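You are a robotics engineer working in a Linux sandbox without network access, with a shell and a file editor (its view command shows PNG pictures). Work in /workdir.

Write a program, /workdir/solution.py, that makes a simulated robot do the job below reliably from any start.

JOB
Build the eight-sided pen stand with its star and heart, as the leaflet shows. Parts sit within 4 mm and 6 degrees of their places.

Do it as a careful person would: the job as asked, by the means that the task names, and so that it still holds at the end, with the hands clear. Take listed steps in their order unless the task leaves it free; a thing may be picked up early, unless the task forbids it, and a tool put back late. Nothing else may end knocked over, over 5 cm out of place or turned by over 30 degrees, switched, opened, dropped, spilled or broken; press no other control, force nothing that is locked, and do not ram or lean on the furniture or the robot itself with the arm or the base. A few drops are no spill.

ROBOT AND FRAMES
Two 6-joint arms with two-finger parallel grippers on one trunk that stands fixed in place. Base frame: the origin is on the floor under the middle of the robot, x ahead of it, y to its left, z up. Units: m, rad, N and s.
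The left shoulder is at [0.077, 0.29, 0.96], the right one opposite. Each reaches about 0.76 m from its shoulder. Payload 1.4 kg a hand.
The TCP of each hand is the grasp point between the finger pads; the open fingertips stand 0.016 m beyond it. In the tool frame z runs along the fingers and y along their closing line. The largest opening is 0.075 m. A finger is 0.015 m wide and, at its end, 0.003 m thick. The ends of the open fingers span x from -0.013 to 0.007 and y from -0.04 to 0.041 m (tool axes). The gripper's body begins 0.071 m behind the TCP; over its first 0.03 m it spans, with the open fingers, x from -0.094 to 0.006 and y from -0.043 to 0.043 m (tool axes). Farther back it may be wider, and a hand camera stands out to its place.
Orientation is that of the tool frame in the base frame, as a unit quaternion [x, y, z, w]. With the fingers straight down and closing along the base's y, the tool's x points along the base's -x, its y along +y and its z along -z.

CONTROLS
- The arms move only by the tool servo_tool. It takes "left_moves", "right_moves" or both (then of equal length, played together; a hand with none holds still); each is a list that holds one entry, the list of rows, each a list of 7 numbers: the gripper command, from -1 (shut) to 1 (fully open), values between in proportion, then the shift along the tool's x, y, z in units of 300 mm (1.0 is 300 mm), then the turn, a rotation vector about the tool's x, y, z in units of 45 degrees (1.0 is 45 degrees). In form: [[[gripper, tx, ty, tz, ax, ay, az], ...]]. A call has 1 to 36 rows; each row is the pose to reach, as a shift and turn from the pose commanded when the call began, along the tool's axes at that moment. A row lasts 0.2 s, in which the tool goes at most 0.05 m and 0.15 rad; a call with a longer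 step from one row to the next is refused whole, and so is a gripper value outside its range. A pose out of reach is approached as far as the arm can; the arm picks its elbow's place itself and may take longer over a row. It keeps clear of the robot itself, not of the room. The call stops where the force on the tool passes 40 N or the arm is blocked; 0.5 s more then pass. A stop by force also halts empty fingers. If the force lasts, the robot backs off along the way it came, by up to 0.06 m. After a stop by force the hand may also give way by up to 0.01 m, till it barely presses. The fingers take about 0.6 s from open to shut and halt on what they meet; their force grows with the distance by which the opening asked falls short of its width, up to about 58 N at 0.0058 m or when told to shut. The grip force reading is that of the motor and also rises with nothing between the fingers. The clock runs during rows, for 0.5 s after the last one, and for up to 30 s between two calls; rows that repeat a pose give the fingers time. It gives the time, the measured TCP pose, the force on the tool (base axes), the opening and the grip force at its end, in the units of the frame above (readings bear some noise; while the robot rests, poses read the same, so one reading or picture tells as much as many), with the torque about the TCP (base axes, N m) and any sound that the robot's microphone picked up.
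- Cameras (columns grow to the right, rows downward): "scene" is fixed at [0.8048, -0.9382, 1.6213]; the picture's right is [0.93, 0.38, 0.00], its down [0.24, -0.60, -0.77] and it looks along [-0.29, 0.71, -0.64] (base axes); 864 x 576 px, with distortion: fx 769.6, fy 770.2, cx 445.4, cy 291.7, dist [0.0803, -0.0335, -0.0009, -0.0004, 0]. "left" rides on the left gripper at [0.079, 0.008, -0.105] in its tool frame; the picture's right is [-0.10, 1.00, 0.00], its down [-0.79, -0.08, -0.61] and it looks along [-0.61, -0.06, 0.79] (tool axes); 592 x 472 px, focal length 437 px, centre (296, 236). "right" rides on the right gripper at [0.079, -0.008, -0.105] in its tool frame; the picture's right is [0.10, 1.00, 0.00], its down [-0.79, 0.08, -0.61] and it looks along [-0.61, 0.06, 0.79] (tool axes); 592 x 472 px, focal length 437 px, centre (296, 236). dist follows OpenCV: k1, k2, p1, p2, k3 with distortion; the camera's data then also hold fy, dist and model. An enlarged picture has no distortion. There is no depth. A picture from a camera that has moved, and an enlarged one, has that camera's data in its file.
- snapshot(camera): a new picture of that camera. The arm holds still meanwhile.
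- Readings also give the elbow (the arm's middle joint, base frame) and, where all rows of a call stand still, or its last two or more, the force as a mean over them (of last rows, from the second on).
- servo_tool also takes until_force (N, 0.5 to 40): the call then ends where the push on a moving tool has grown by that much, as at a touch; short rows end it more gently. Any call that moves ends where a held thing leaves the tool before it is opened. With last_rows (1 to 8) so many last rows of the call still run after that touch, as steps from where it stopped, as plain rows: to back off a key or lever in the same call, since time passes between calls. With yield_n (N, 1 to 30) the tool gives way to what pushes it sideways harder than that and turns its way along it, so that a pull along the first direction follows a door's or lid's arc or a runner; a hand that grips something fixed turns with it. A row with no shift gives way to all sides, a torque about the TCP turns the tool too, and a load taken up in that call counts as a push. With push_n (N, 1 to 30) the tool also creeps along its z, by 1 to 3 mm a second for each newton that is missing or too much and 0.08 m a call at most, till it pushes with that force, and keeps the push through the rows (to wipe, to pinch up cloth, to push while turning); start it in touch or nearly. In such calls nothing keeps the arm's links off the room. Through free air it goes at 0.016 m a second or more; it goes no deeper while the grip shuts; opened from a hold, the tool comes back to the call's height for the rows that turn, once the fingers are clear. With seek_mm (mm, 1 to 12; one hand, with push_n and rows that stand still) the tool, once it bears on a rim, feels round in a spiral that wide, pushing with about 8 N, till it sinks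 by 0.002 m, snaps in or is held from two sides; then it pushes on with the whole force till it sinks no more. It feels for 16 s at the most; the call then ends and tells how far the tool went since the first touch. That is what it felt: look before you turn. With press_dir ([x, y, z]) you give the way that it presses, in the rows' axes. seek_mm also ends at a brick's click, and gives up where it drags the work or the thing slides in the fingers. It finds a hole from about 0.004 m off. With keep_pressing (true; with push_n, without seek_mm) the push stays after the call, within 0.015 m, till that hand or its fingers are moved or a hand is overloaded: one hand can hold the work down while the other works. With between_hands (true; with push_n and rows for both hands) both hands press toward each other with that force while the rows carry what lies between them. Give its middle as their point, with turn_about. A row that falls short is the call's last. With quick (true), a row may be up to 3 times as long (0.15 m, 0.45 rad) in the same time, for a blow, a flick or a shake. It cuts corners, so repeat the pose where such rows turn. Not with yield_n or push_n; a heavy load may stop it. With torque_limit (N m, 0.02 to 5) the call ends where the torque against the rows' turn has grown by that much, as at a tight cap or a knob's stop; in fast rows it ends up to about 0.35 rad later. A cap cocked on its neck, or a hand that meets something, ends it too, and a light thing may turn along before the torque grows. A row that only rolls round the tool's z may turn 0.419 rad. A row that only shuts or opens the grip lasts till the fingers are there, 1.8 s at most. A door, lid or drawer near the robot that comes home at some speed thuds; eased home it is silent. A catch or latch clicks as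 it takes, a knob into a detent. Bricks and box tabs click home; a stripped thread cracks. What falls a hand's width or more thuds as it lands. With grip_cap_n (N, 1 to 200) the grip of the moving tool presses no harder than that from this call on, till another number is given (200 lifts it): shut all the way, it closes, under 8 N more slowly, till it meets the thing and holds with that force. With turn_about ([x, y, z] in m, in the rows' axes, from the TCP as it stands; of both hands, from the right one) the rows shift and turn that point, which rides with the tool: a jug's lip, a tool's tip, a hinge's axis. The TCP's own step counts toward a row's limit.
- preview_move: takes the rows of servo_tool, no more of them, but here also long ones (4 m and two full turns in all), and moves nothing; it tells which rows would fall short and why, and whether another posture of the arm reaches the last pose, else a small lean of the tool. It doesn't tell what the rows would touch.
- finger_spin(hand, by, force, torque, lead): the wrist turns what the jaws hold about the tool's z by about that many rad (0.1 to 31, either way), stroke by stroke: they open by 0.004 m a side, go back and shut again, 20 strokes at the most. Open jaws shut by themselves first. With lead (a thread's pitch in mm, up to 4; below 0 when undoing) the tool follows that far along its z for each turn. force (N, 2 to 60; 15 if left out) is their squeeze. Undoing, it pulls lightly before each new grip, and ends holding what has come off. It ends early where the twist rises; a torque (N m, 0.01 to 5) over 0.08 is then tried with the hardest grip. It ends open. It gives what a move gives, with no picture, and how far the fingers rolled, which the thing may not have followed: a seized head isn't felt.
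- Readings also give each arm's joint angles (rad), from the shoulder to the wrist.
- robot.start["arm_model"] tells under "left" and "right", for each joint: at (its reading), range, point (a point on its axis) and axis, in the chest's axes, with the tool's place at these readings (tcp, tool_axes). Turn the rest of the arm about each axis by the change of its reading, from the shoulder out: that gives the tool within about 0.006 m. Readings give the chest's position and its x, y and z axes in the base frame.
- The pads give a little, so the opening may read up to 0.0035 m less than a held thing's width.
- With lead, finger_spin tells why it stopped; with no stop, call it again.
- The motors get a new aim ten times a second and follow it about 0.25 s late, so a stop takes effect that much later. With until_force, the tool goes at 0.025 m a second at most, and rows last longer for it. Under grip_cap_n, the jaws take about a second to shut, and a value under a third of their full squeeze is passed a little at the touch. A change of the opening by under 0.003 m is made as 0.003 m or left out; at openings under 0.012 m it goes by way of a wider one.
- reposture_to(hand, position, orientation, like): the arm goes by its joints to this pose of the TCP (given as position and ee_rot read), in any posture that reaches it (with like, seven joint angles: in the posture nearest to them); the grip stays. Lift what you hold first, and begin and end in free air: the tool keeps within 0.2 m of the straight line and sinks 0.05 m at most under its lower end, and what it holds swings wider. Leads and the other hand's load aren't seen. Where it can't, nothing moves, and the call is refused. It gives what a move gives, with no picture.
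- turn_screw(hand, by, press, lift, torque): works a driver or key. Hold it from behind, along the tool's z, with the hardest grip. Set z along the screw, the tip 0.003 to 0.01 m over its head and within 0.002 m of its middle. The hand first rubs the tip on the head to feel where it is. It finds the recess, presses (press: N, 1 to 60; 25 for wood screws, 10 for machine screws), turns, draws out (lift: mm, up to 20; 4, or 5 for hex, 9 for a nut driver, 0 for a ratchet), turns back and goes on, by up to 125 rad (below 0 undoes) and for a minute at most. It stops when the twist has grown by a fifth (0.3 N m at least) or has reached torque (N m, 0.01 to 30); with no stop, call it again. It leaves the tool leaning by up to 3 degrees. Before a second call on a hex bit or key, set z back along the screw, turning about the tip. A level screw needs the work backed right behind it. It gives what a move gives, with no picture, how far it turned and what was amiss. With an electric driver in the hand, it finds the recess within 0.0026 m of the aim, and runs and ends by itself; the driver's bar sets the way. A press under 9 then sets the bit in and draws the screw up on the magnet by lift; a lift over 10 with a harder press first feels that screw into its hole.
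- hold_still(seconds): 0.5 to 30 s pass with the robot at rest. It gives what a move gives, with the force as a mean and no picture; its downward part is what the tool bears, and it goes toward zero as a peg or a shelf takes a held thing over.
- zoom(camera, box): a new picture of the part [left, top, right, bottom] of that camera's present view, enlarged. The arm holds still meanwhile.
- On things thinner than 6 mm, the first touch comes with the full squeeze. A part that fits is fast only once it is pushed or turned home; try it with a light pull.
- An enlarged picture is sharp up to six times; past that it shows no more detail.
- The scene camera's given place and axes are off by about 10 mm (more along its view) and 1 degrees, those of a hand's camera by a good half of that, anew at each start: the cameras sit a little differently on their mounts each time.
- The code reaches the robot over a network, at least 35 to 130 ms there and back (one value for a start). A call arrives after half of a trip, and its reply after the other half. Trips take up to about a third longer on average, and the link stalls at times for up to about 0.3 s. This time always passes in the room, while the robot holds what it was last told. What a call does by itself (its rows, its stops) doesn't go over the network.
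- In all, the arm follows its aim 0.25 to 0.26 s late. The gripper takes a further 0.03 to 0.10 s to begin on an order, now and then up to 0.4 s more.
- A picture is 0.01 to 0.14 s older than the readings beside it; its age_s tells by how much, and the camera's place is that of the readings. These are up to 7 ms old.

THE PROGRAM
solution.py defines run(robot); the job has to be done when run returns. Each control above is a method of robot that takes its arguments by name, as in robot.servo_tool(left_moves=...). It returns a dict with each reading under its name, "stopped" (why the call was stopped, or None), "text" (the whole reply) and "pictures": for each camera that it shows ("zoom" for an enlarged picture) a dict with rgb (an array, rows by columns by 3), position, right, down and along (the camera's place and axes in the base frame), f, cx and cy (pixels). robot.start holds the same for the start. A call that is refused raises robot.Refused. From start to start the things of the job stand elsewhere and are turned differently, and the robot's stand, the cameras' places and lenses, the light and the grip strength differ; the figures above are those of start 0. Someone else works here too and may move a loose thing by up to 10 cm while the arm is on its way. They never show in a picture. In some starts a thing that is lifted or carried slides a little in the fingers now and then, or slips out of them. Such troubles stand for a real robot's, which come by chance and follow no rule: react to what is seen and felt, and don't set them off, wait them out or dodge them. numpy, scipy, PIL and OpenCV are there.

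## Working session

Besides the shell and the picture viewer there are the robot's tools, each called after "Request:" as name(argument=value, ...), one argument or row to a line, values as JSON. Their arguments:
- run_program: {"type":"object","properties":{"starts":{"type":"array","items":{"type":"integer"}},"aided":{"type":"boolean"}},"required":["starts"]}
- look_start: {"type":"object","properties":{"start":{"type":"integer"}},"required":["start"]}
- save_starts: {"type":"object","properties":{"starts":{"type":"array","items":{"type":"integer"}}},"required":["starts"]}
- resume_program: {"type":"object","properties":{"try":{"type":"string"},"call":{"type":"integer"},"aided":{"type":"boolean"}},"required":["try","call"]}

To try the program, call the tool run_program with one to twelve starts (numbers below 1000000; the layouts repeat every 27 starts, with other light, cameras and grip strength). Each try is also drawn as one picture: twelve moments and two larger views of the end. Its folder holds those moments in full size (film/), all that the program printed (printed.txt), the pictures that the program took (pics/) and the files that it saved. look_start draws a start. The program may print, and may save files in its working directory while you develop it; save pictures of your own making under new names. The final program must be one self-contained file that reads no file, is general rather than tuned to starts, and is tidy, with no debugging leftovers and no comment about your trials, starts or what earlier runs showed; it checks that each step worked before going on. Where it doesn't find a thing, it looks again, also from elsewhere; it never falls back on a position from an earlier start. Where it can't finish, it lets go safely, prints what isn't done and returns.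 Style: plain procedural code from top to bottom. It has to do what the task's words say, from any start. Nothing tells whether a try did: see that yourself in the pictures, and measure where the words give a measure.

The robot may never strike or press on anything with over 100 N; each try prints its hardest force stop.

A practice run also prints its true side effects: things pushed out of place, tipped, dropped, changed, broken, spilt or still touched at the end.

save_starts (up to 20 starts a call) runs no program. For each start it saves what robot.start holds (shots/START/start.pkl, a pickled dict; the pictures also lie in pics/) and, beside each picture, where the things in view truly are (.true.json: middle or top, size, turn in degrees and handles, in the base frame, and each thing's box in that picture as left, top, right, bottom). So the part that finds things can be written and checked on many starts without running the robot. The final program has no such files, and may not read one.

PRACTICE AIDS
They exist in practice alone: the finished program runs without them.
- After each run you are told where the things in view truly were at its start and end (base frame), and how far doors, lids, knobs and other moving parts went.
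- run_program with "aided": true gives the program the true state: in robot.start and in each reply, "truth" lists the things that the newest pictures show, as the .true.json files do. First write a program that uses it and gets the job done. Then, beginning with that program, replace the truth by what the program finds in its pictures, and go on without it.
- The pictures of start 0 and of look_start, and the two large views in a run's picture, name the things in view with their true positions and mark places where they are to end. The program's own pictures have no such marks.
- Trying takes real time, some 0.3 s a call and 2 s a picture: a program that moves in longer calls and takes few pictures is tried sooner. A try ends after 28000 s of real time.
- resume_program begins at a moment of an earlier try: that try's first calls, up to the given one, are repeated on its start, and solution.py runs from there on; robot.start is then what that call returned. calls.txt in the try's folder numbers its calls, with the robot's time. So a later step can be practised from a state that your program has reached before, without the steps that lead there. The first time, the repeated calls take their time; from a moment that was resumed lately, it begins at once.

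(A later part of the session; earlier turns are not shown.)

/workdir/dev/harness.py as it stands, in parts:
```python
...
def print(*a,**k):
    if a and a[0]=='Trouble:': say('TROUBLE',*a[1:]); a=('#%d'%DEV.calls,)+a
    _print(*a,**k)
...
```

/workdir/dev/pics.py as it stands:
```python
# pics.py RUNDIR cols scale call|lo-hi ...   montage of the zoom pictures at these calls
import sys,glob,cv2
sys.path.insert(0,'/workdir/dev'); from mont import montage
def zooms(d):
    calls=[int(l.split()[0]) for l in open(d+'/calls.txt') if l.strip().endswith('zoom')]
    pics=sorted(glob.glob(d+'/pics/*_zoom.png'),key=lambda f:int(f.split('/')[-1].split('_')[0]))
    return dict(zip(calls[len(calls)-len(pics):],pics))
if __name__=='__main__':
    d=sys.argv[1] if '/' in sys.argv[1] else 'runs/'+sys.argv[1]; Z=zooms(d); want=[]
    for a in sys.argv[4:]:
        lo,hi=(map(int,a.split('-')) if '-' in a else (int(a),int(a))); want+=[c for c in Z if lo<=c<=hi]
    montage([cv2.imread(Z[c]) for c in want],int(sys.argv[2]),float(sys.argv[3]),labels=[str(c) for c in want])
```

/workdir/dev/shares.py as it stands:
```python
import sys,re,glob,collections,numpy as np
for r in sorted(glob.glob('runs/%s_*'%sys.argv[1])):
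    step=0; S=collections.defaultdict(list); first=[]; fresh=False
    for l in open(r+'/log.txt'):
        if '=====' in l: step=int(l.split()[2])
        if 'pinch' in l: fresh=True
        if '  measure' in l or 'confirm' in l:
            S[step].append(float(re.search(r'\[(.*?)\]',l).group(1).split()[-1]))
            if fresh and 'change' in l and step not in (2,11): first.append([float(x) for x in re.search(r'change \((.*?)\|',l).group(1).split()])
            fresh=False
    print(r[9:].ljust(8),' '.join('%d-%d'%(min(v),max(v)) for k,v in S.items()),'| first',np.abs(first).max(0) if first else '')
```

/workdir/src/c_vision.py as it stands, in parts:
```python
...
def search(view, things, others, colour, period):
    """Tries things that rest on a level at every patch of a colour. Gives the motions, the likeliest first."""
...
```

View /workdir/tmp/m.png

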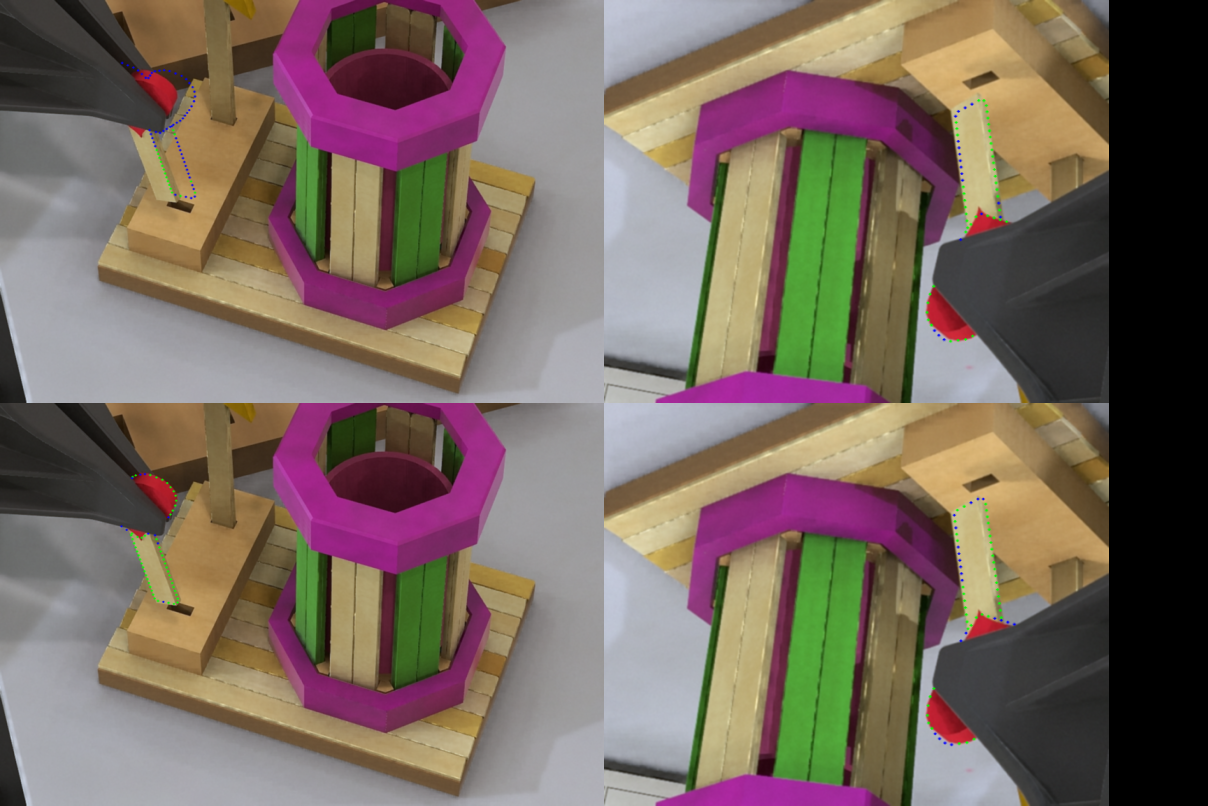

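Request:
run_program(
  starts=[6,12,19,28,29,30,31,32,34,36,37,38],
  aided=true,
)

```text
start 6: the program ran to its end; ended at 1038 s after 644 calls; force stops 0; side effects: none; picture: runs/024_start6/film.png
truly, at the start (base frame, m): pen stand base middle [0.562, -0.216, 0.76], turned 131.0 degrees; card liner middle [0.61, -0.093, 0.776], turned -158.0 degrees; eight-sided rim middle [0.743, -0.221, 0.749], turned 50.0 degrees; card star middle [0.515, 0.139, 0.814], turned -47.0 degrees; card heart middle [0.555, 0.094, 0.784], turned -47.0 degrees; plain stave middle [0.38, 0.007, 0.803], turned -47.0 degrees; green stave middle [0.413, 0.038, 0.803], turned -47.0 degrees; plain stave middle [0.45, -0.001, 0.803], turned -47.0 degrees; green stave middle [0.417, -0.033, 0.803], turned -47.0 degrees; plain stave middle [0.484, 0.031, 0.803], turned -47.0 degrees; green stave middle [0.447, 0.07, 0.803], turned -47.0 degrees; plain stave middle [0.48, 0.101, 0.803], turned -47.0 degrees; green stave middle [0.517, 0.062, 0.803], turned -47.0 degrees; stave holder middle [0.463, 0.048, 0.75], turned -47.0 degrees; pen stand leaflet middle [0.734, 0.111, 0.873], turned -45.0 degrees
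truly, at the end (base frame, m): pen stand base middle [0.527, -0.092, 0.76], turned 100.0 degrees; card liner middle [0.522, -0.066, 0.806], turned 168.0 degrees; eight-sided rim middle [0.743, -0.221, 0.749], turned 50.0 degrees; card star middle [0.487, 0.128, 0.814], turned -44.0 degrees; card heart middle [0.528, 0.085, 0.784], turned -44.0 degrees; plain stave middle [0.516, -0.035, 0.811], turned 10.0 degrees; green stave middle [0.389, 0.024, 0.803], turned -44.0 degrees; plain stave middle [0.552, -0.062, 0.811], turned -79.0 degrees; green stave middle [0.544, -0.042, 0.826], turned -32.0 degrees; plain stave middle [0.489, -0.072, 0.811], turned -80.0 degrees; green stave middle [0.414, 0.05, 0.803], turned -44.0 degrees; plain stave middle [0.528, -0.097, 0.811], turned 10.0 degrees; green stave middle [0.492, 0.052, 0.803], turned -44.0 degrees; stave holder middle [0.437, 0.034, 0.75], turned -44.0 degrees
#447 Trouble: the green part does not go into its hole
#454 STOP stopped in row 4 (left hand): the arm was blocked (hand on something outside); the commanded pose is now the measured one
#454 Trouble: the left arm was stopped: stopped in row 4 (left hand): the arm was blocked (hand on something outside); the commanded pose is now the measured one
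#590 Trouble: the green part does not go into its hole
#638 Trouble: the green part sits crooked
#638 GAVE UP stave 5 is in
#644 FINAL cali r1 a41 z30 t0, plst r32 a2 z14 t0, plst r30 a-92 z14 t2, grst r33 a-51 z30 t9, plst r34 a90 z14 t3, plst r31 a-180 z14 t0
#644 end 1641s

start 12: the program crashed; ended at 382 s after 215 calls; force stops 0; side effects: none; picture: runs/024_start12/film.png
truly, at the start (base frame, m): pen stand base middle [0.467, -0.109, 0.76], turned -135.0 degrees; card liner middle [0.583, -0.016, 0.776], turned 145.0 degrees; eight-sided rim middle [0.723, -0.273, 0.749], turned -109.0 degrees; card star middle [0.45, 0.111, 0.814], turned -42.0 degrees; card heart middle [0.493, 0.069, 0.784], turned -42.0 degrees; plain stave middle [0.325, -0.032, 0.803], turned -42.0 degrees; green stave middle [0.356, 0.003, 0.803], turned -42.0 degrees; plain stave middle [0.396, -0.033, 0.803], turned -42.0 degrees; green stave middle [0.365, -0.068, 0.803], turned -42.0 degrees; plain stave middle [0.427, 0.001, 0.803], turned -42.0 degrees; green stave middle [0.387, 0.037, 0.803], turned -42.0 degrees; plain stave middle [0.418, 0.071, 0.803], turned -42.0 degrees; green stave middle [0.458, 0.035, 0.803], turned -42.0 degrees; stave holder middle [0.405, 0.017, 0.75], turned -42.0 degrees; pen stand leaflet middle [0.723, 0.098, 0.873], turned -50.0 degrees
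truly, at the end (base frame, m): pen stand base middle [0.504, -0.083, 0.76], turned 56.0 degrees; card liner middle [0.519, -0.062, 0.806], turned 58.0 degrees; eight-sided rim middle [0.723, -0.273, 0.749], turned -109.0 degrees; card star middle [0.45, 0.111, 0.814], turned -42.0 degrees; card heart middle [0.493, 0.07, 0.784], turned -43.0 degrees; plain stave middle [0.49, 0.042, 0.762], turned -114.0 degrees; green stave middle [0.356, 0.003, 0.803], turned -42.0 degrees; plain stave middle [0.545, -0.079, 0.811], turned -123.0 degrees; green stave middle [0.365, -0.067, 0.803], turned -42.0 degrees; plain stave middle [0.491, -0.043, 0.811], turned -124.0 degrees; green stave middle [0.387, 0.037, 0.803], turned -42.0 degrees; plain stave middle [0.418, 0.071, 0.803], turned -42.0 degrees; green stave middle [0.458, 0.035, 0.803], turned -42.0 degrees; stave holder middle [0.405, 0.017, 0.75], turned -42.0 degrees
#206 STOP stopped in row 25 (left hand): the held thing left the tool; the commanded pose is now the measured one
#206 Trouble: the left arm was stopped: stopped in row 25 (left hand): the held thing left the tool; the commanded pose is now the measured one
Traceback (most recent call last):
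  File "solution.py", line 1615, in run
    if not attempt(step,arguments): shout('GAVE UP',aim); break
           ~~~~~~~^^^^^^^^^^^^^^^^
  File "solution.py", line 1484, in attempt
    step(*arguments)
    ~~~~^^^^^^^^^^^^
  File "solution.py", line 1439, in fit_stave
    pick("left", begun or names, job.poses["base"] @ lifted(mouth, -SEAT_DEPTH))
    ~~~~^^^^^^^^^^^^^^^^^^^^^^^^^^^^^^^^^^^^^^^^^^^^^^^^^^^^^^^^^^^^^^^^^^^^^^^^
  File "solution.py", line 1073, in pick
    locate(job.stands_in.get(names[0], names[0]))
    ~~~~~~^^^^^^^^^^^^^^^^^^^^^^^^^^^^^^^^^^^^^^^
  File "solution.py", line 881, in locate
    if not refit(name, 0.02) and not find(name):
                                     ~~~~^^^^^^
  File "solution.py", line 1545, in g
    try: r=f(*a,**k)
           ~^^^^^^^^
  File "solution.py", line 871, in find
    for guess in search(look("scene"), things_of(names), things_of(standing(*names)), KEY_COLOUR[name], PERIOD[name])[:3]:
                                                                                      ~~~~~~~~~~^^^^^^
KeyError: 'stave 4'

start 19: the program ran to its end; ended at 772 s after 430 calls; force stops 0; side effects: none; picture: runs/024_start19/film.png
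truly, at the start (base frame, m): pen stand base middle [0.492, -0.098, 0.76], turned 46.0 degrees; card liner middle [0.673, -0.318, 0.776], turned -142.0 degrees; eight-sided rim middle [0.555, -0.214, 0.749], turned 75.0 degrees; card star middle [0.448, 0.136, 0.814], turned -42.0 degrees; card heart middle [0.491, 0.095, 0.784], turned -42.0 degrees; plain stave middle [0.324, -0.007, 0.803], turned -42.0 degrees; green stave middle [0.354, 0.028, 0.803], turned -42.0 degrees; plain stave middle [0.395, -0.008, 0.803], turned -42.0 degrees; green stave middle [0.364, -0.043, 0.803], turned -42.0 degrees; plain stave middle [0.425, 0.026, 0.803], turned -42.0 degrees; green stave middle [0.385, 0.062, 0.803], turned -42.0 degrees; plain stave middle [0.416, 0.096, 0.803], turned -42.0 degrees; green stave middle [0.456, 0.06, 0.803], turned -42.0 degrees; stave holder middle [0.403, 0.042, 0.75], turned -42.0 degrees
truly, at the end (base frame, m): pen stand base middle [0.486, -0.088, 0.76], turned 8.0 degrees; card liner middle [0.512, -0.084, 0.806], turned -153.0 degrees; eight-sided rim middle [0.565, -0.232, 0.749], turned 45.0 degrees; card star middle [0.448, 0.138, 0.814], turned -42.0 degrees; card heart middle [0.49, 0.095, 0.784], turned -42.0 degrees; plain stave middle [0.516, -0.116, 0.811], turned -173.0 degrees; green stave middle [0.514, 0.007, 0.742], turned -106.0 degrees; plain stave middle [0.542, -0.08, 0.811], turned -82.0 degrees; green stave middle [0.537, -0.104, 0.811], turned -127.0 degrees; plain stave middle [0.481, -0.088, 0.811], turned -82.0 degrees; green stave middle [0.384, 0.063, 0.803], turned -42.0 degrees; plain stave middle [0.507, -0.051, 0.811], turned -172.0 degrees; green stave middle [0.487, -0.066, 0.811], turned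 -127.0 degrees; stave holder middle [0.402, 0.043, 0.75], turned -42.0 degrees
#365 Trouble: the green part is not where the left hand should hold it
#394 Trouble: the green part is lost
#408 Trouble: the left hand missed the green
#423 Trouble: the left hand missed the green
#423 GAVE UP stave 7 is in
#430 FINAL cali r0 a48 z30 t0, plst r32 a-90 z14 t0, plst r31 a0 z14 t1, grst r32 a-46 z14 t0, plst r31 a179 z14 t0, plst r34 a90 z14 t3, grst r31 a135 z14 t0
#430 end 978s

start 28: the program ran to its end; ended at 858 s after 509 calls; force stops 0; side effects: none; picture: runs/024_start28/film.png
truly, at the start (base frame, m): pen stand base middle [0.602, 0.042, 0.76], turned 148.0 degrees; card liner middle [0.475, -0.044, 0.776], turned 60.0 degrees; eight-sided rim middle [0.642, -0.255, 0.749], turned 18.0 degrees; card star middle [0.462, 0.165, 0.814], turned -45.0 degrees; card heart middle [0.503, 0.121, 0.784], turned -45.0 degrees; plain stave middle [0.33, 0.029, 0.803], turned -45.0 degrees; green stave middle [0.363, 0.062, 0.803], turned -45.0 degrees; plain stave middle [0.401, 0.024, 0.803], turned -45.0 degrees; green stave middle [0.368, -0.009, 0.803], turned -45.0 degrees; plain stave middle [0.433, 0.056, 0.803], turned -45.0 degrees; green stave middle [0.395, 0.094, 0.803], turned -45.0 degrees; plain stave middle [0.428, 0.127, 0.803], turned -45.0 degrees; green stave middle [0.466, 0.089, 0.803], turned -45.0 degrees; stave holder middle [0.412, 0.073, 0.75], turned -45.0 degrees; pen stand leaflet middle [0.711, 0.202, 0.873], turned -45.0 degrees
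truly, at the end (base frame, m): pen stand base middle [0.51, -0.043, 0.76], turned 12.0 degrees; card liner middle [0.535, -0.039, 0.806], turned -68.0 degrees; eight-sided rim middle [0.536, -0.038, 0.866], turned 12.0 degrees; card star middle [0.454, -0.03, 0.822], turned 12.0 degrees; card heart middle [0.464, -0.078, 0.792], turned 11.0 degrees; plain stave middle [0.565, -0.031, 0.811], turned -78.0 degrees; green stave middle [0.552, -0.013, 0.811], turned -33.0 degrees; plain stave middle [0.542, -0.068, 0.811], turned -168.0 degrees; green stave middle [0.561, -0.054, 0.811], turned -123.0 degrees; plain stave middle [0.53, -0.009, 0.811], turned -168.0 degrees; green stave middle [0.519, -0.064, 0.811], turned -33.0 degrees; plain stave middle [0.504, -0.044, 0.811], turned -78.0 degrees; green stave middle [0.51, -0.021, 0.811], turned -123.0 degrees; stave holder middle [0.412, 0.074, 0.75], turned -45.0 degrees; pen stand leaflet middle [0.711, 0.202, 0.873], turned -45.0 degrees
#509 FINAL cali r1 a-119 z30 t0, eiri r1 a-48 z117 t0, cast r82 a163 z14 t0, cahe r82 a-163 z14 t0, plst r30 a1 z14 t1, grst r30 a44 z14 t2, plst r31 a-90 z14 t0, grst r30 a-45 z14 t1, plst r29 a89 z14 t1, grst r31 a-134 z14 t0, plst r32 a180 z14 t0, grst r30 a135 z14 t1
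#509 end 1075s

start 29: the program ran to its end; ended at 878 s after 558 calls; force stops 0; side effects: none; picture: runs/024_start29/film.png
truly, at the start (base frame, m): pen stand base middle [0.595, -0.016, 0.76], turned 151.0 degrees; card liner middle [0.517, -0.155, 0.776], turned 156.0 degrees; eight-sided rim middle [0.701, -0.173, 0.749], turned -37.0 degrees; card star middle [0.447, 0.199, 0.814], turned -34.0 degrees; card heart middle [0.496, 0.164, 0.784], turned -34.0 degrees; plain stave middle [0.344, 0.041, 0.803], turned -34.0 degrees; green stave middle [0.369, 0.079, 0.803], turned -34.0 degrees; plain stave middle [0.414, 0.048, 0.803], turned -34.0 degrees; green stave middle [0.388, 0.01, 0.803], turned -34.0 degrees; plain stave middle [0.44, 0.087, 0.803], turned -34.0 degrees; green stave middle [0.395, 0.117, 0.803], turned -34.0 degrees; plain stave middle [0.421, 0.155, 0.803], turned -34.0 degrees; green stave middle [0.466, 0.125, 0.803], turned -34.0 degrees; stave holder middle [0.416, 0.1, 0.75], turned -34.0 degrees
truly, at the end (base frame, m): pen stand base middle [0.511, -0.022, 0.76], turned 16.0 degrees; card liner middle [0.536, -0.015, 0.806], turned 40.0 degrees; eight-sided rim middle [0.536, -0.013, 0.866], turned -29.0 degrees; card star middle [0.455, -0.013, 0.822], turned 16.0 degrees; card heart middle [0.467, -0.058, 0.792], turned 16.0 degrees; plain stave middle [0.565, -0.006, 0.811], turned -74.0 degrees; green stave middle [0.551, 0.012, 0.811], turned -29.0 degrees; plain stave middle [0.545, -0.045, 0.811], turned -164.0 degrees; green stave middle [0.562, -0.03, 0.811], turned -119.0 degrees; plain stave middle [0.527, 0.016, 0.811], turned -164.0 degrees; green stave middle [0.521, -0.042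, 0.811], turned -29.0 degrees; plain stave middle [0.506, -0.023, 0.811], turned -74.0 degrees; green stave middle [0.508, 0.0, 0.811], turned -119.0 degrees; stave holder middle [0.415, 0.1, 0.75], turned -34.0 degrees; pen stand leaflet middle [0.707, 0.18, 0.873], turned -51.0 degrees
#482 Trouble: the star part sits crooked
#558 FINAL cali r0 a-104 z30 t0, eiri r2 a74 z117 t0, cast r81 a163 z14 t0, cahe r81 a-164 z14 t1, plst r30 a1 z14 t1, grst r31 a45 z14 t1, plst r31 a-89 z14 t0, grst r30 a-46 z14 t1, plst r32 a90 z14 t0, grst r31 a-135 z14 t0, plst r31 a179 z14 t0, grst r32 a136 z14 t0
#558 end 1151s

start 30: the program ran to its end; ended at 989 s after 601 calls; force stops 0; side effects: none; picture: runs/024_start30/film.png
truly, at the start (base frame, m): pen stand base middle [0.534, -0.013, 0.76], turned 27.0 degrees; card liner middle [0.685, -0.08, 0.776], turned 29.0 degrees; eight-sided rim middle [0.618, -0.198, 0.749], turned 109.0 degrees; card star middle [0.459, 0.18, 0.814], turned -44.0 degrees; card heart middle [0.501, 0.137, 0.784], turned -44.0 degrees; plain stave middle [0.33, 0.042, 0.803], turned -44.0 degrees; green stave middle [0.362, 0.075, 0.803], turned -44.0 degrees; plain stave middle [0.401, 0.038, 0.803], turned -44.0 degrees; green stave middle [0.369, 0.005, 0.803], turned -44.0 degrees; plain stave middle [0.432, 0.071, 0.803], turned -44.0 degrees; green stave middle [0.394, 0.109, 0.803], turned -44.0 degrees; plain stave middle [0.425, 0.142, 0.803], turned -44.0 degrees; green stave middle [0.464, 0.104, 0.803], turned -44.0 degrees; stave holder middle [0.411, 0.088, 0.75], turned -44.0 degrees; pen stand leaflet middle [0.738, 0.132, 0.873], turned -49.0 degrees
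truly, at the end (base frame, m): pen stand base middle [0.498, -0.027, 0.76], turned 11.0 degrees; card liner middle [0.524, -0.022, 0.806], turned 1.0 degrees; eight-sided rim middle [0.524, -0.022, 0.866], turned 101.0 degrees; card star middle [0.447, -0.012, 0.823], turned 11.0 degrees; card heart middle [0.5, 0.139, 0.784], turned -44.0 degrees; plain stave middle [0.53, -0.053, 0.811], turned -168.0 degrees; green stave middle [0.542, 0.004, 0.811], turned -34.0 degrees; plain stave middle [0.555, -0.016, 0.811], turned -79.0 degrees; green stave middle [0.55, -0.039, 0.811], turned -124.0 degrees; plain stave middle [0.493, -0.028, 0.811], turned -79.0 degrees; green stave middle [0.506, -0.048, 0.811], turned -34.0 degrees; plain stave middle [0.518, 0.009, 0.811], turned -169.0 degrees; green stave middle [0.499, -0.006, 0.811], turned -124.0 degrees; stave holder middle [0.41, 0.089, 0.75], turned -44.0 degrees; pen stand leaflet middle [0.738, 0.132, 0.873], turned -49.0 degrees
#476 Trouble: the star part sits crooked
#508 Trouble: the star part sits crooked
#558 Trouble: the star part sits crooked
#595 Trouble: the star part sits crooked
#595 GAVE UP the star is in
#601 FINAL cali r0 a-6 z30 t0, eiri r0 a-6 z117 t0, cast r77 a162 z12 t4, plst r32 a-89 z14 t0, grst r32 a44 z14 t0, plst r32 a-0 z14 t0, grst r31 a-44 z14 t0, plst r31 a-180 z14 t0, grst r31 a-135 z14 t0, plst r32 a89 z14 t0, grst r29 a136 z14 t2
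#601 end 1294s

start 31: the program ran to its end; ended at 892 s after 529 calls; force stops 0; side effects: none; picture: runs/024_start31/film.png
truly, at the start (base frame, m): pen stand base middle [0.642, -0.039, 0.76], turned -132.0 degrees; card liner middle [0.778, -0.102, 0.776], turned -32.0 degrees; eight-sided rim middle [0.672, -0.201, 0.749], turned -4.0 degrees; card star middle [0.539, 0.214, 0.814], turned -45.0 degrees; card heart middle [0.58, 0.171, 0.784], turned -45.0 degrees; plain stave middle [0.408, 0.077, 0.803], turned -45.0 degrees; green stave middle [0.44, 0.11, 0.803], turned -45.0 degrees; plain stave middle [0.479, 0.072, 0.803], turned -45.0 degrees; green stave middle [0.447, 0.039, 0.803], turned -45.0 degrees; plain stave middle [0.511, 0.105, 0.803], turned -45.0 degrees; green stave middle [0.473, 0.143, 0.803], turned -45.0 degrees; plain stave middle [0.505, 0.176, 0.803], turned -45.0 degrees; green stave middle [0.543, 0.138, 0.803], turned -45.0 degrees; stave holder middle [0.49, 0.122, 0.75], turned -45.0 degrees
truly, at the end (base frame, m): pen stand base middle [0.556, -0.016, 0.76], turned 15.0 degrees; card liner middle [0.581, -0.009, 0.806], turned -147.0 degrees; eight-sided rim middle [0.582, -0.01, 0.866], turned 15.0 degrees; card star middle [0.5, -0.007, 0.822], turned 15.0 degrees; card heart middle [0.512, -0.053, 0.792], turned 16.0 degrees; plain stave middle [0.611, -0.001, 0.811], turned -74.0 degrees; green stave middle [0.597, 0.018, 0.811], turned -30.0 degrees; plain stave middle [0.59, -0.039, 0.811], turned -165.0 degrees; green stave middle [0.608, -0.025, 0.811], turned -120.0 degrees; plain stave middle [0.573, 0.021, 0.811], turned -165.0 degrees; green stave middle [0.566, -0.036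, 0.811], turned -30.0 degrees; plain stave middle [0.552, -0.017, 0.811], turned -74.0 degrees; green stave middle [0.554, 0.006, 0.811], turned -120.0 degrees; stave holder middle [0.489, 0.124, 0.75], turned -45.0 degrees
#529 FINAL cali r0 a98 z30 t0, eiri r1 a-54 z117 t0, cast r81 a163 z14 t0, cahe r82 a-163 z14 t0, plst r31 a0 z14 t0, grst r32 a45 z14 t0, plst r31 a-88 z14 t0, grst r31 a-45 z14 t0, plst r31 a90 z14 t0, grst r31 a-134 z14 t1, plst r30 a180 z14 t1, grst r31 a136 z14 t0
#529 end 1085s

start 32: the program ran to its end; ended at 938 s after 546 calls; force stops 0; side effects: none; picture: runs/024_start32/film.png
truly, at the start (base frame, m): pen stand base middle [0.626, -0.047, 0.76], turned -36.0 degrees; card liner middle [0.659, -0.221, 0.776], turned 112.0 degrees; eight-sided rim middle [0.532, -0.141, 0.749], turned -144.0 degrees; card star middle [0.505, 0.106, 0.814], turned -46.0 degrees; card heart middle [0.546, 0.062, 0.784], turned -46.0 degrees; plain stave middle [0.372, -0.028, 0.803], turned -46.0 degrees; green stave middle [0.405, 0.004, 0.803], turned -46.0 degrees; plain stave middle [0.443, -0.034, 0.803], turned -46.0 degrees; green stave middle [0.41, -0.066, 0.803], turned -46.0 degrees; plain stave middle [0.476, -0.002, 0.803], turned -46.0 degrees; green stave middle [0.438, 0.037, 0.803], turned -46.0 degrees; plain stave middle [0.471, 0.069, 0.803], turned -46.0 degrees; green stave middle [0.509, 0.03, 0.803], turned -46.0 degrees; stave holder middle [0.455, 0.015, 0.75], turned -46.0 degrees
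truly, at the end (base frame, m): pen stand base middle [0.518, -0.114, 0.76], turned 7.0 degrees; card liner middle [0.544, -0.111, 0.806], turned 86.0 degrees; eight-sided rim middle [0.545, -0.111, 0.866], turned -173.0 degrees; card star middle [0.464, -0.096, 0.822], turned 6.0 degrees; card heart middle [0.47, -0.144, 0.792], turned 6.0 degrees; plain stave middle [0.548, -0.141, 0.811], turned -173.0 degrees; green stave middle [0.564, -0.087, 0.811], turned -38.0 degrees; plain stave middle [0.575, -0.108, 0.811], turned -83.0 degrees; green stave middle [0.569, -0.13, 0.811], turned -128.0 degrees; plain stave middle [0.513, -0.114, 0.811], turned -83.0 degrees; green stave middle [0.525, -0.136, 0.811], turned -37.0 degrees; plain stave middle [0.541, -0.08, 0.811], turned -173.0 degrees; green stave middle [0.52, -0.092, 0.811], turned -128.0 degrees; stave holder middle [0.451, 0.018, 0.75], turned -46.0 degrees
#546 FINAL cali r0 a-48 z30 t0, eiri r1 a-15 z117 t0, cast r81 a162 z14 t0, cahe r81 a-163 z14 t0, plst r30 a-89 z14 t2, grst r31 a43 z14 t0, plst r31 a-2 z14 t0, grst r32 a-44 z14 t0, plst r31 a179 z14 t0, grst r31 a-134 z14 t0, plst r31 a88 z14 t0, grst r30 a135 z14 t0
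#546 end 1173s

start 34: the program ran to its end; ended at 776 s after 489 calls; force stops 0; side effects: none; picture: runs/024_start34/film.png
truly, at the start (base frame, m): pen stand base middle [0.517, -0.01, 0.76], turned -145.0 degrees; card liner middle [0.762, -0.132, 0.776], turned 11.0 degrees; eight-sided rim middle [0.626, -0.208, 0.749], turned 92.0 degrees; card star middle [0.456, 0.212, 0.814], turned -40.0 degrees; card heart middle [0.501, 0.173, 0.784], turned -40.0 degrees; plain stave middle [0.338, 0.065, 0.803], turned -40.0 degrees; green stave middle [0.367, 0.1, 0.803], turned -40.0 degrees; plain stave middle [0.408, 0.066, 0.803], turned -40.0 degrees; green stave middle [0.379, 0.03, 0.803], turned -40.0 degrees; plain stave middle [0.438, 0.101, 0.803], turned -40.0 degrees; green stave middle [0.396, 0.136, 0.803], turned -40.0 degrees; plain stave middle [0.425, 0.171, 0.803], turned -40.0 degrees; green stave middle [0.467, 0.137, 0.803], turned -40.0 degrees; stave holder middle [0.415, 0.116, 0.75], turned -40.0 degrees
truly, at the end (base frame, m): pen stand base middle [0.492, -0.015, 0.76], turned 15.0 degrees; card liner middle [0.518, -0.009, 0.806], turned -103.0 degrees; eight-sided rim middle [0.518, -0.009, 0.866], turned 104.0 degrees; card star middle [0.435, -0.002, 0.822], turned 15.0 degrees; card heart middle [0.448, -0.052, 0.792], turned 14.0 degrees; plain stave middle [0.548, 0.0, 0.811], turned -75.0 degrees; green stave middle [0.533, 0.019, 0.811], turned -30.0 degrees; plain stave middle [0.525, -0.039, 0.811], turned -165.0 degrees; green stave middle [0.544, -0.024, 0.811], turned -120.0 degrees; plain stave middle [0.509, 0.021, 0.811], turned -165.0 degrees; green stave middle [0.501, -0.036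, 0.811], turned -30.0 degrees; plain stave middle [0.488, -0.016, 0.811], turned -75.0 degrees; green stave middle [0.49, 0.007, 0.811], turned -120.0 degrees; stave holder middle [0.414, 0.117, 0.75], turned -39.0 degrees
#489 FINAL cali r1 a-54 z30 t0, eiri r1 a-54 z117 t0, cast r82 a161 z14 t3, cahe r82 a-163 z14 t0, plst r32 a-0 z14 t0, grst r32 a45 z14 t0, plst r32 a-91 z14 t0, grst r31 a-45 z14 t0, plst r30 a90 z14 t1, grst r32 a-135 z14 t0, plst r30 a180 z14 t2, grst r31 a136 z14 t1
#489 end 985s

start 36: the program ran to its end; ended at 627 s after 347 calls; force stops 0; side effects: none; picture: runs/024_start36/film.png
truly, at the start (base frame, m): pen stand base middle [0.637, 0.027, 0.76], turned 40.0 degrees; card liner middle [0.511, -0.076, 0.776], turned 21.0 degrees; eight-sided rim middle [0.734, -0.084, 0.749], turned 47.0 degrees; card star middle [0.525, 0.209, 0.814], turned -37.0 degrees; card heart middle [0.571, 0.172, 0.784], turned -37.0 degrees; plain stave middle [0.414, 0.056, 0.803], turned -37.0 degrees; green stave middle [0.441, 0.093, 0.803], turned -37.0 degrees; plain stave middle [0.484, 0.061, 0.803], turned -37.0 degrees; green stave middle [0.457, 0.024, 0.803], turned -37.0 degrees; plain stave middle [0.512, 0.097, 0.803], turned -37.0 degrees; green stave middle [0.469, 0.13, 0.803], turned -37.0 degrees; plain stave middle [0.496, 0.167, 0.803], turned -37.0 degrees; green stave middle [0.54, 0.134, 0.803], turned -37.0 degrees; stave holder middle [0.489, 0.111, 0.75], turned -37.0 degrees
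truly, at the end (base frame, m): pen stand base middle [0.585, -0.009, 0.76], turned 106.0 degrees; card liner middle [0.578, 0.017, 0.806], turned 71.0 degrees; eight-sided rim middle [0.734, -0.084, 0.749], turned 47.0 degrees; card star middle [0.525, 0.21, 0.814], turned -37.0 degrees; card heart middle [0.571, 0.172, 0.784], turned -37.0 degrees; plain stave middle [0.61, 0.025, 0.811], turned -74.0 degrees; green stave middle [0.441, 0.094, 0.803], turned -37.0 degrees; plain stave middle [0.569, 0.049, 0.811], turned 16.0 degrees; green stave middle [0.555, 0.082, 0.76], turned 70.0 degrees; plain stave middle [0.587, -0.016, 0.811], turned 16.0 degrees; green stave middle [0.469, 0.131, 0.803], turned -37.0 degrees; plain stave middle [0.549, 0.008, 0.811], turned -74.0 degrees; green stave middle [0.539, 0.135, 0.803], turned -37.0 degrees; stave holder middle [0.488, 0.112, 0.75], turned -37.0 degrees
#298 Trouble: the green part is lost
#311 Trouble: the left hand missed the green
#326 Trouble: the left hand missed the green
#340 Trouble: the left hand missed the green
#340 GAVE UP stave 5 is in
#347 FINAL cali r1 a-25 z30 t0, plst r33 a-90 z14 t3, plst r34 a-1 z14 t3, grst r70 a3 z14 t86, plst r33 a180 z14 t3, plst r30 a89 z14 t1
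#347 end 711s

start 37: the program ran to its end; ended at 924 s after 569 calls; force stops 0; side effects: none; picture: runs/024_start37/film.png
truly, at the start (base frame, m): pen stand base middle [0.603, 0.008, 0.76], turned 174.0 degrees; card liner middle [0.493, -0.129, 0.776], turned -15.0 degrees; eight-sided rim middle [0.661, -0.198, 0.749], turned 102.0 degrees; card star middle [0.515, 0.225, 0.814], turned -45.0 degrees; card heart middle [0.556, 0.181, 0.784], turned -45.0 degrees; plain stave middle [0.384, 0.089, 0.803], turned -45.0 degrees; green stave middle [0.416, 0.121, 0.803], turned -45.0 degrees; plain stave middle [0.454, 0.083, 0.803], turned -45.0 degrees; green stave middle [0.422, 0.051, 0.803], turned -45.0 degrees; plain stave middle [0.487, 0.116, 0.803], turned -45.0 degrees; green stave middle [0.448, 0.154, 0.803], turned -45.0 degrees; plain stave middle [0.481, 0.187, 0.803], turned -45.0 degrees; green stave middle [0.519, 0.149, 0.803], turned -45.0 degrees; stave holder middle [0.466, 0.133, 0.75], turned -45.0 degrees
truly, at the end (base frame, m): pen stand base middle [0.52, -0.004, 0.76], turned 17.0 degrees; card liner middle [0.545, 0.003, 0.806], turned -136.0 degrees; eight-sided rim middle [0.546, 0.001, 0.866], turned 107.0 degrees; card star middle [0.464, 0.004, 0.822], turned 16.0 degrees; card heart middle [0.477, -0.041, 0.792], turned 16.0 degrees; plain stave middle [0.575, 0.012, 0.811], turned -73.0 degrees; green stave middle [0.56, 0.03, 0.811], turned -29.0 degrees; plain stave middle [0.554, -0.028, 0.811], turned -163.0 degrees; green stave middle [0.572, -0.012, 0.811], turned -118.0 degrees; plain stave middle [0.536, 0.032, 0.811], turned -164.0 degrees; green stave middle [0.53, -0.025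, 0.811], turned -28.0 degrees; plain stave middle [0.515, -0.006, 0.811], turned -74.0 degrees; green stave middle [0.518, 0.018, 0.811], turned -118.0 degrees; stave holder middle [0.463, 0.135, 0.75], turned -45.0 degrees; pen stand leaflet middle [0.734, 0.182, 0.873], turned -45.0 degrees
#43 Trouble: the base is not where it was
#569 FINAL cali r1 a-94 z30 t0, eiri r3 a-83 z117 t0, cast r81 a163 z14 t0, cahe r81 a-164 z14 t3, plst r31 a-1 z14 t0, grst r30 a43 z14 t1, plst r33 a-91 z14 t1, grst r31 a-47 z14 t0, plst r30 a90 z14 t2, grst r32 a-134 z14 t0, plst r31 a-179 z14 t0, grst r30 a135 z14 t1
#569 end 1158s

start 38: the program ran to its end; ended at 1500 s after 1007 calls; force stops 0; side effects: none; picture: runs/024_start38/film.png
truly, at the start (base frame, m): pen stand base middle [0.605, -0.089, 0.76], turned -48.0 degrees; card liner middle [0.557, -0.192, 0.776], turned -28.0 degrees; eight-sided rim middle [0.685, -0.311, 0.749], turned 63.0 degrees; card star middle [0.5, 0.095, 0.814], turned -43.0 degrees; card heart middle [0.542, 0.053, 0.784], turned -43.0 degrees; plain stave middle [0.373, -0.046, 0.803], turned -43.0 degrees; green stave middle [0.405, -0.012, 0.803], turned -43.0 degrees; plain stave middle [0.444, -0.049, 0.803], turned -43.0 degrees; green stave middle [0.413, -0.083, 0.803], turned -43.0 degrees; plain stave middle [0.475, -0.015, 0.803], turned -43.0 degrees; green stave middle [0.436, 0.022, 0.803], turned -43.0 degrees; plain stave middle [0.467, 0.055, 0.803], turned -43.0 degrees; green stave middle [0.507, 0.019, 0.803], turned -43.0 degrees; stave holder middle [0.454, 0.001, 0.75], turned -43.0 degrees
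truly, at the end (base frame, m): pen stand base middle [0.529, -0.127, 0.76], turned 5.0 degrees; card liner middle [0.554, -0.124, 0.806], turned -61.0 degrees; eight-sided rim middle [0.556, -0.124, 0.866], turned 50.0 degrees; card star middle [0.476, -0.107, 0.822], turned 5.0 degrees; card heart middle [0.48, -0.155, 0.792], turned 4.0 degrees; plain stave middle [0.558, -0.156, 0.811], turned -175.0 degrees; green stave middle [0.575, -0.101, 0.811], turned -40.0 degrees; plain stave middle [0.585, -0.122, 0.811], turned -85.0 degrees; green stave middle [0.578, -0.144, 0.811], turned -130.0 degrees; plain stave middle [0.524, -0.127, 0.811], turned -85.0 degrees; green stave middle [0.535, -0.148, 0.811], turned -39.0 degrees; plain stave middle [0.552, -0.093, 0.811], turned -175.0 degrees; green stave middle [0.531, -0.104, 0.811], turned -130.0 degrees; stave holder middle [0.45, 0.005, 0.75], turned -43.0 degrees
#443 Trouble: the green part does not go into its hole
#558 Trouble: the green part does not go into its hole
#561 Trouble: the left hand finds no free way
#706 Trouble: the green part does not go into its hole
#1007 FINAL cali r1 a136 z30 t0, eiri r1 a29 z117 t0, cast r81 a162 z14 t0, cahe r81 a-163 z14 t0, plst r31 a-89 z14 t0, grst r31 a45 z14 t1, plst r30 a0 z14 t1, grst r30 a-45 z14 t1, plst r31 a179 z14 t0, grst r31 a-136 z14 t0, plst r32 a90 z14 t0, grst r32 a134 z14 t0
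#1007 end 2190s
```

```bash
cd /workdir && python3 dev/shares.py 024 | cut -c1-130; awk '/===== 7/,/#300/' runs/024_start36/log.txt | cut -c1-160 | uniq | sed -n '/pinch stave 3/,/TROUBLE/p' | head -30; ls runs/024_start36/*.jpg | tr '\n' ' ' | sed 's/runs.024_start36.//g'
```

```text
start12  92-95 81-88 90-96 | first [3.9 4.6 3. ]
start19  93-94 70-93 73-87 75-94 56-88 51-94 65-92 20-89 | first [5.4 4.3 3.7]
start28  93-97 87-97 93-97 86-97 89-100 83-97 89-97 74-98 87-97 83-95 91-96 92-97 | first [5.6 4.2 3.1]
start29  90-98 76-92 84-95 75-90 80-92 69-96 86-95 82-96 86-96 84-94 92-97 88-99 | first [8.  2.5 4. ]
start30  94-98 88-98 93-97 87-98 89-97 60-91 86-97 77-98 89-97 85-95 90-96 | first [2.8 2.  4.2]
start31  95-97 83-92 93-96 82-92 92-94 61-98 92-98 71-93 89-93 88-94 90-95 85-94 | first [3.3 2.5 3.7]
start32  94-97 83-90 84-96 83-87 86-98 82-92 81-97 78-95 87-94 88-94 91-95 92-94 | first [7.3 3.4 5. ]
start34  96-100 84-99 92-96 86-100 94-96 86-98 87-99 59-100 87-98 87-95 90-97 87-96 | first [6.1 3.1 2.7]
start36  91-96 84-96 82-96 66-87 84-98 18-90 | first [3.8 1.5 3.9]
start37  91-96 85-91 88-96 64-92 91-97 73-100 87-92 76-95 90-97 91-95 87-94 86-93 | first [6.  3.6 5.1]
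start38  92-95 89-98 86-100 82-95 64-93 66-97 82-95 58-96 79-98 85-93 92-97 87-98 | first [7.  3.7 4. ]
start6   95-98 87-92 92-100 85-88 95-99 55-92 | first [9.1 5.4 3.6]
v0210_1_low.jpg v0210_2_low.jpg v0298_3_low.jpg v0298_4_low.jpg v0298_5_c.jpg v0298_6_c.jpg 
```

```bash
cd /workdir && awk '/===== 7/,/#300/' runs/024_start36/log.txt | cut -c1-160 | uniq | sed -n '/slid/,/TROUBLE/p' | tail -22; python3 dev/pics.py 024_start36 4 0.42 282-298
```

```text
#267   pinch stave 0  tilt 40 off 2 width 0.0031 (2.5 -1.5 0.5 | -0.1 0.3 -0.0)
#272   measure  [90.3 95.3 85.5] change (-1.9 0.8 -1.0 | -0.2 0.4 -0.4) base (0.0 0.0 - at (-4.3 22.3 18.4 | -2.3 5.5 -0.4)
#276     restart 0.66 -> 0.80 (-1.4 -7.9 -5.6 | -0.0 0.4 0.0)
#276   measure  [92.3 96.3 80. ] change (-0.1 -7.5 -5.7 | -0.0 -0.4 -0.0) base (0.0 0.0 - at (-4.0 -8.0 -0.4 | -1.9 4.6 0.0)
#276     offset [-4.  -8.  -0.4] F [ 4.1 -2.4  0.9]
#279     restart 0.45 -> 0.91 (0.6 5.3 0.2 | 0.2 -0.0 -0.6)
#279   measure  [91.1 95.8 90.9] change (1.0 5.3 0.3 | 0.2 0.1 -0.6) base (-0.0 -0.0 at (-1.7 5.3 8.8 | -1.9 4.9 -0.0)
#279     offset [-1.7  5.3  8.8] F [-5.2  1.8 -2.5]
#282     restart 0.66 -> 0.77 (-1.5 -10.1 -6.9 | -0.1 0.3 0.1)
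#282   measure  [90.6 96.6 76.6] change (-3.6 -6.5 -6.5 | 0.0 0.5 0.0) base (0.0 -0.0  at (-7.4 -5.8 1.6 | -1.9 5.8 -0.3)
#282     offset [-7.4 -5.8  1.6] F [ 7.8 -3.5  2. ]
#283     offset [-4.1 -1.6 -2.2] F [ 5.  -3.6  1.1]
#284     offset [-2.  -3.6 -7.3] F [-3.5  2.4  1. ]
#285     offset [  2.   -0.1 -11.6] F [ 2.2 -1.7  1.3]
#287     restart 0.60 -> 0.87 (0.2 9.1 0.8 | 0.1 0.3 -0.4)
#287   measure  [89.  96.5 87.3] change (2.7 9.1 1.3 | 0.1 -0.1 -0.4) base (-0.0 -0.0 at (4.6 9.0 -10.3 | 0.1 -0.5 -0.2)
#290   measure  [91.8 96.1 90.9] change (0.7 0.9 0.1 | 0.0 -0.3 -0.0) base (-0.0 -0.0 at (5.4 7.7 -10.2 | 0.9 -1.4 0.4)
#293     restart 0.59 -> 0.79 (0.0 -7.3 0.6 | -0.0 -0.4 -0.0)
#293   measure  [91.6 97.2 78.8] change (1.0 -6.8 0.9 | 0.0 -0.6 -0.0) base (0.0 0.0 - at (4.2 -4.9 -11.1 | 0.3 -1.2 0.1)
#298     restart 0.00 -> 0.18 (1.4 -7.8 -0.3 | 0.5 2.7 0.0)
#298   confirm stave 0 [88.4 92.2 18. ] None
#298 TROUBLE the green part is lost
```

View /workdir/tmp/m.png

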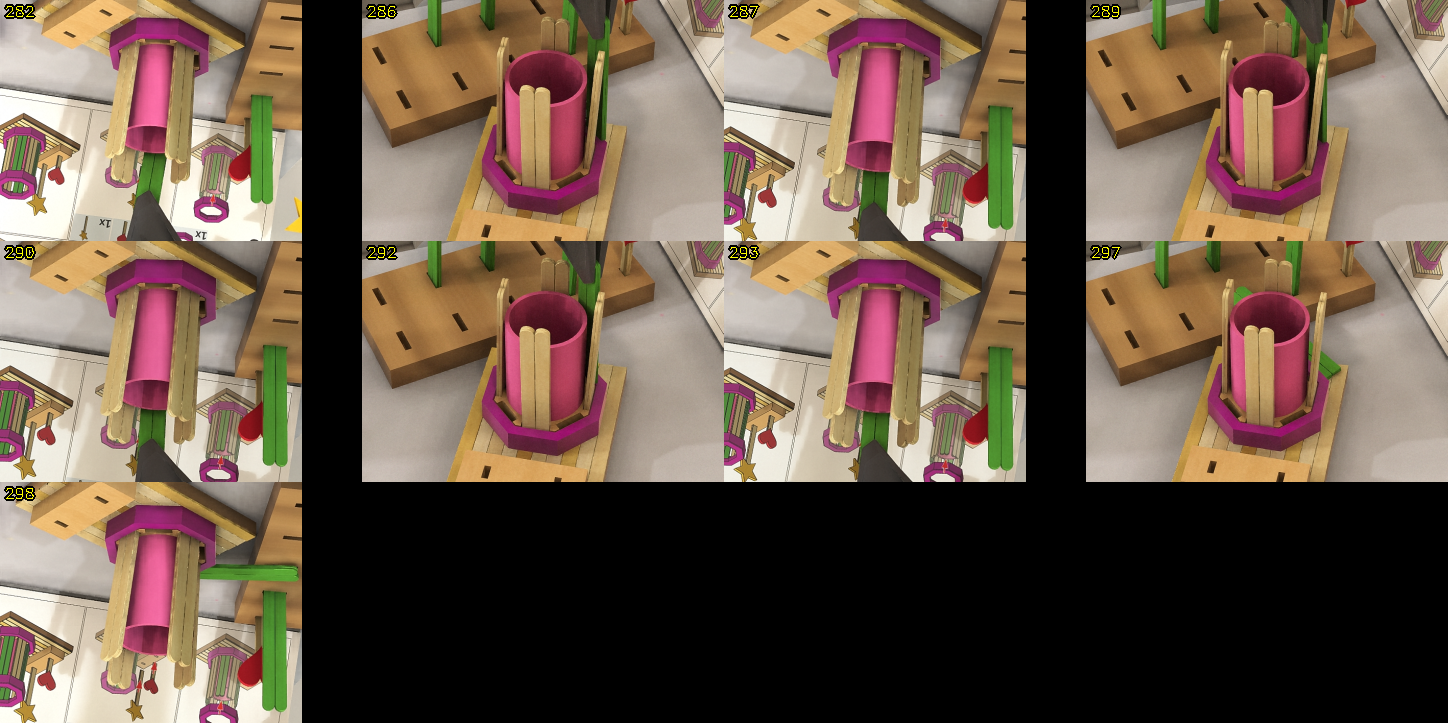

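```bash
cd /workdir && python3 - <<'E'
import glob,re
for r in sorted(glob.glob('runs/024_*')):
    step=0; k=0; out=[]
    for l in open(r+'/log.txt'):
        if '=====' in l: step=int(l.split()[2]); k=0
        if 'restart' in l:
            m=re.search(r'restart (\S+) -> (\S+) \((.*?) \|',l); v=[float(x) for x in m.group(3).split()]
            if max(map(abs,v))>2.5: out.append('s%d.%d:%s>%s(%.0f,%.0f,%.0f)'%(step,k,m.group(1)[2:],m.group(2)[2:],*v))
        if '  measure' in l: k+=1
    print(r[9:],len(out),' '.join(out[:7]))
E
awk '/===== 12/,/#510/' runs/024_start30/log.txt | cut -c1-160 | uniq | sed -n '5,22p'
```

```text
start12 3 s3.1:81>88(-0,-0,-7) s3.2:80>87(0,-0,-5) s4.0:66>96(-0,-12,-2)
start19 8 s3.1:64>71(0,0,-7) s3.2:70>78(-0,0,-6) s3.4:71>78(-0,0,-3) s5.1:69>76(-0,0,-7) s5.2:76>83(0,-0,-6) s9.5:69>77(-0,0,-7) s9.6:83>90(0,-0,-5)
start28 4 s5.3:75>90(0,-0,-6) s7.2:80>88(0,-0,-7) s9.2:64>88(-6,15,0) s9.3:39>92(-3,6,0)
start29 3 s7.2:82>90(-0,0,7) s7.6:58>70(-2,1,-7) s9.5:85>92(-0,-0,-7)
start30 6 s7.1:57>71(-4,4,7) s7.2:66>74(0,-0,7) s7.4:55>86(4,-6,-7) s7.6:54>70(-2,3,0) s7.7:47>67(3,-2,-0) s7.9:53>72(-0,0,7)
start31 6 s3.1:83>89(-0,0,-6) s3.5:81>88(-0,0,-7) s5.3:81>88(0,0,-6) s5.6:83>89(0,-0,-4) s7.5:20>61(-1,3,0) s7.6:61>68(-1,0,-7)
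start32 4 s3.2:82>91(-0,0,7) s5.2:77>88(0,-0,-7) s7.3:84>91(0,0,-7) s9.2:60>79(-1,0,-7)
start34 2 s3.3:85>94(0,-0,-7) s5.2:81>87(-1,0,-8)
start36 6 s7.1:66>80(-1,-8,-6) s7.2:45>91(1,5,0) s7.3:66>77(-2,-10,-7) s7.4:60>87(0,9,1) s7.6:59>79(0,-7,1) s7.7:00>18(1,-8,-0)
start37 1 s3.1:84>92(0,-0,-6)
start38 7 s5.2:76>82(-0,0,-7) s7.1:60>67(0,0,-7) s7.2:81>88(-0,0,-6) s9.24:78>86(-0,0,-7) s9.31:83>90(0,-0,-5) s9.38:82>90(-0,0,11) s9.43:65>74(-1,-0,-7)
start6 16 s6.0:25>99(-9,-1,-5) s7.2:79>87(0,-0,7) s7.3:73>83(-0,0,7) s7.16:80>88(1,-1,6) s7.19:52>82(-4,0,7) s7.21:59>78(-4,-1,-6) s7.22:50>84(-7,1,-6)
#449   pinch star  tilt 35 off -26 width 0.0048 (2.5 -0.5 1.5 | -0.0 0.1 -0.1)
#454   measure  [97.2 93.  91.6] change (-2.1 -1.0 -3.6 | -0.1 -0.1 -0.2) base (-0.0 -0.1 at (1.9 -22.1 15.7 | 2.1 -10.1 -0.3)
#458   measure  [95.4 97.7 92. ] change (0.3 0.0 0.6 | 0.0 -0.0 -0.0) base (0.0 -0.0  at (4.0 2.1 9.1 | 2.4 -10.1 0.3)
#458     offset [4.  2.1 9.1] F [ 1.6 -3.4 -1. ]
#461   measure  [95.6 98.3 95.3] change (0.0 0.2 -0.2 | 0.0 0.1 -0.0) base (-0.0 -0.0 at (3.7 0.8 9.0 | 2.0 -10.1 0.0)
#461     offset [3.7 0.8 9. ] F [ 2.5 -4.6 -0.1]
#462     offset [ 1.2 -0.8 -1.9] F [-2.  3.  3.]
#463     offset [ 2.3  0.7 -2.1] F [-0.5  0.8  1.5]
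#464     offset [ 0.7 -0.8 -0.9] F [ 4.4 -5.1  2.2]
#465     offset [-2.5 -0.8 -1.7] F [ 2.2 -1.1 -0.5]
#466     offset [ 0.1  0.1 -6.5] F [ 0.  -0.8 -0.2]
#467     offset [ -0.5   0.1 -14.9] F [-2.3  1.5  1.2]
#469   measure  [96.2 93.7 93.3] change (0.2 -0.4 1.0 | -0.1 0.0 -0.0) base (-0.0 0.1  at (-0.3 -0.4 -13.9 | 0.1 0.2 -0.1)
#469     offset [-0.3 -0.4  2.1] F [-2.3  1.5  1.2]
#472   measure  [96.5 93.2 91.2] change (-0.4 0.1 -0.1 | -0.0 0.1 -0.0) base (0.0 -0.0  at (0.5 -0.7 -16.2 | -0.3 0.0 0.1)
#472     offset [ 0.5 -0.7 -0.2] F [ 1.1 -3.   3.6]
#476   confirm star [96.5 92.9 96.6] (0.4 -0.5 -0.0 | 2.7 0.0 -0.3)
#476 TROUBLE the star part sits crooked
```

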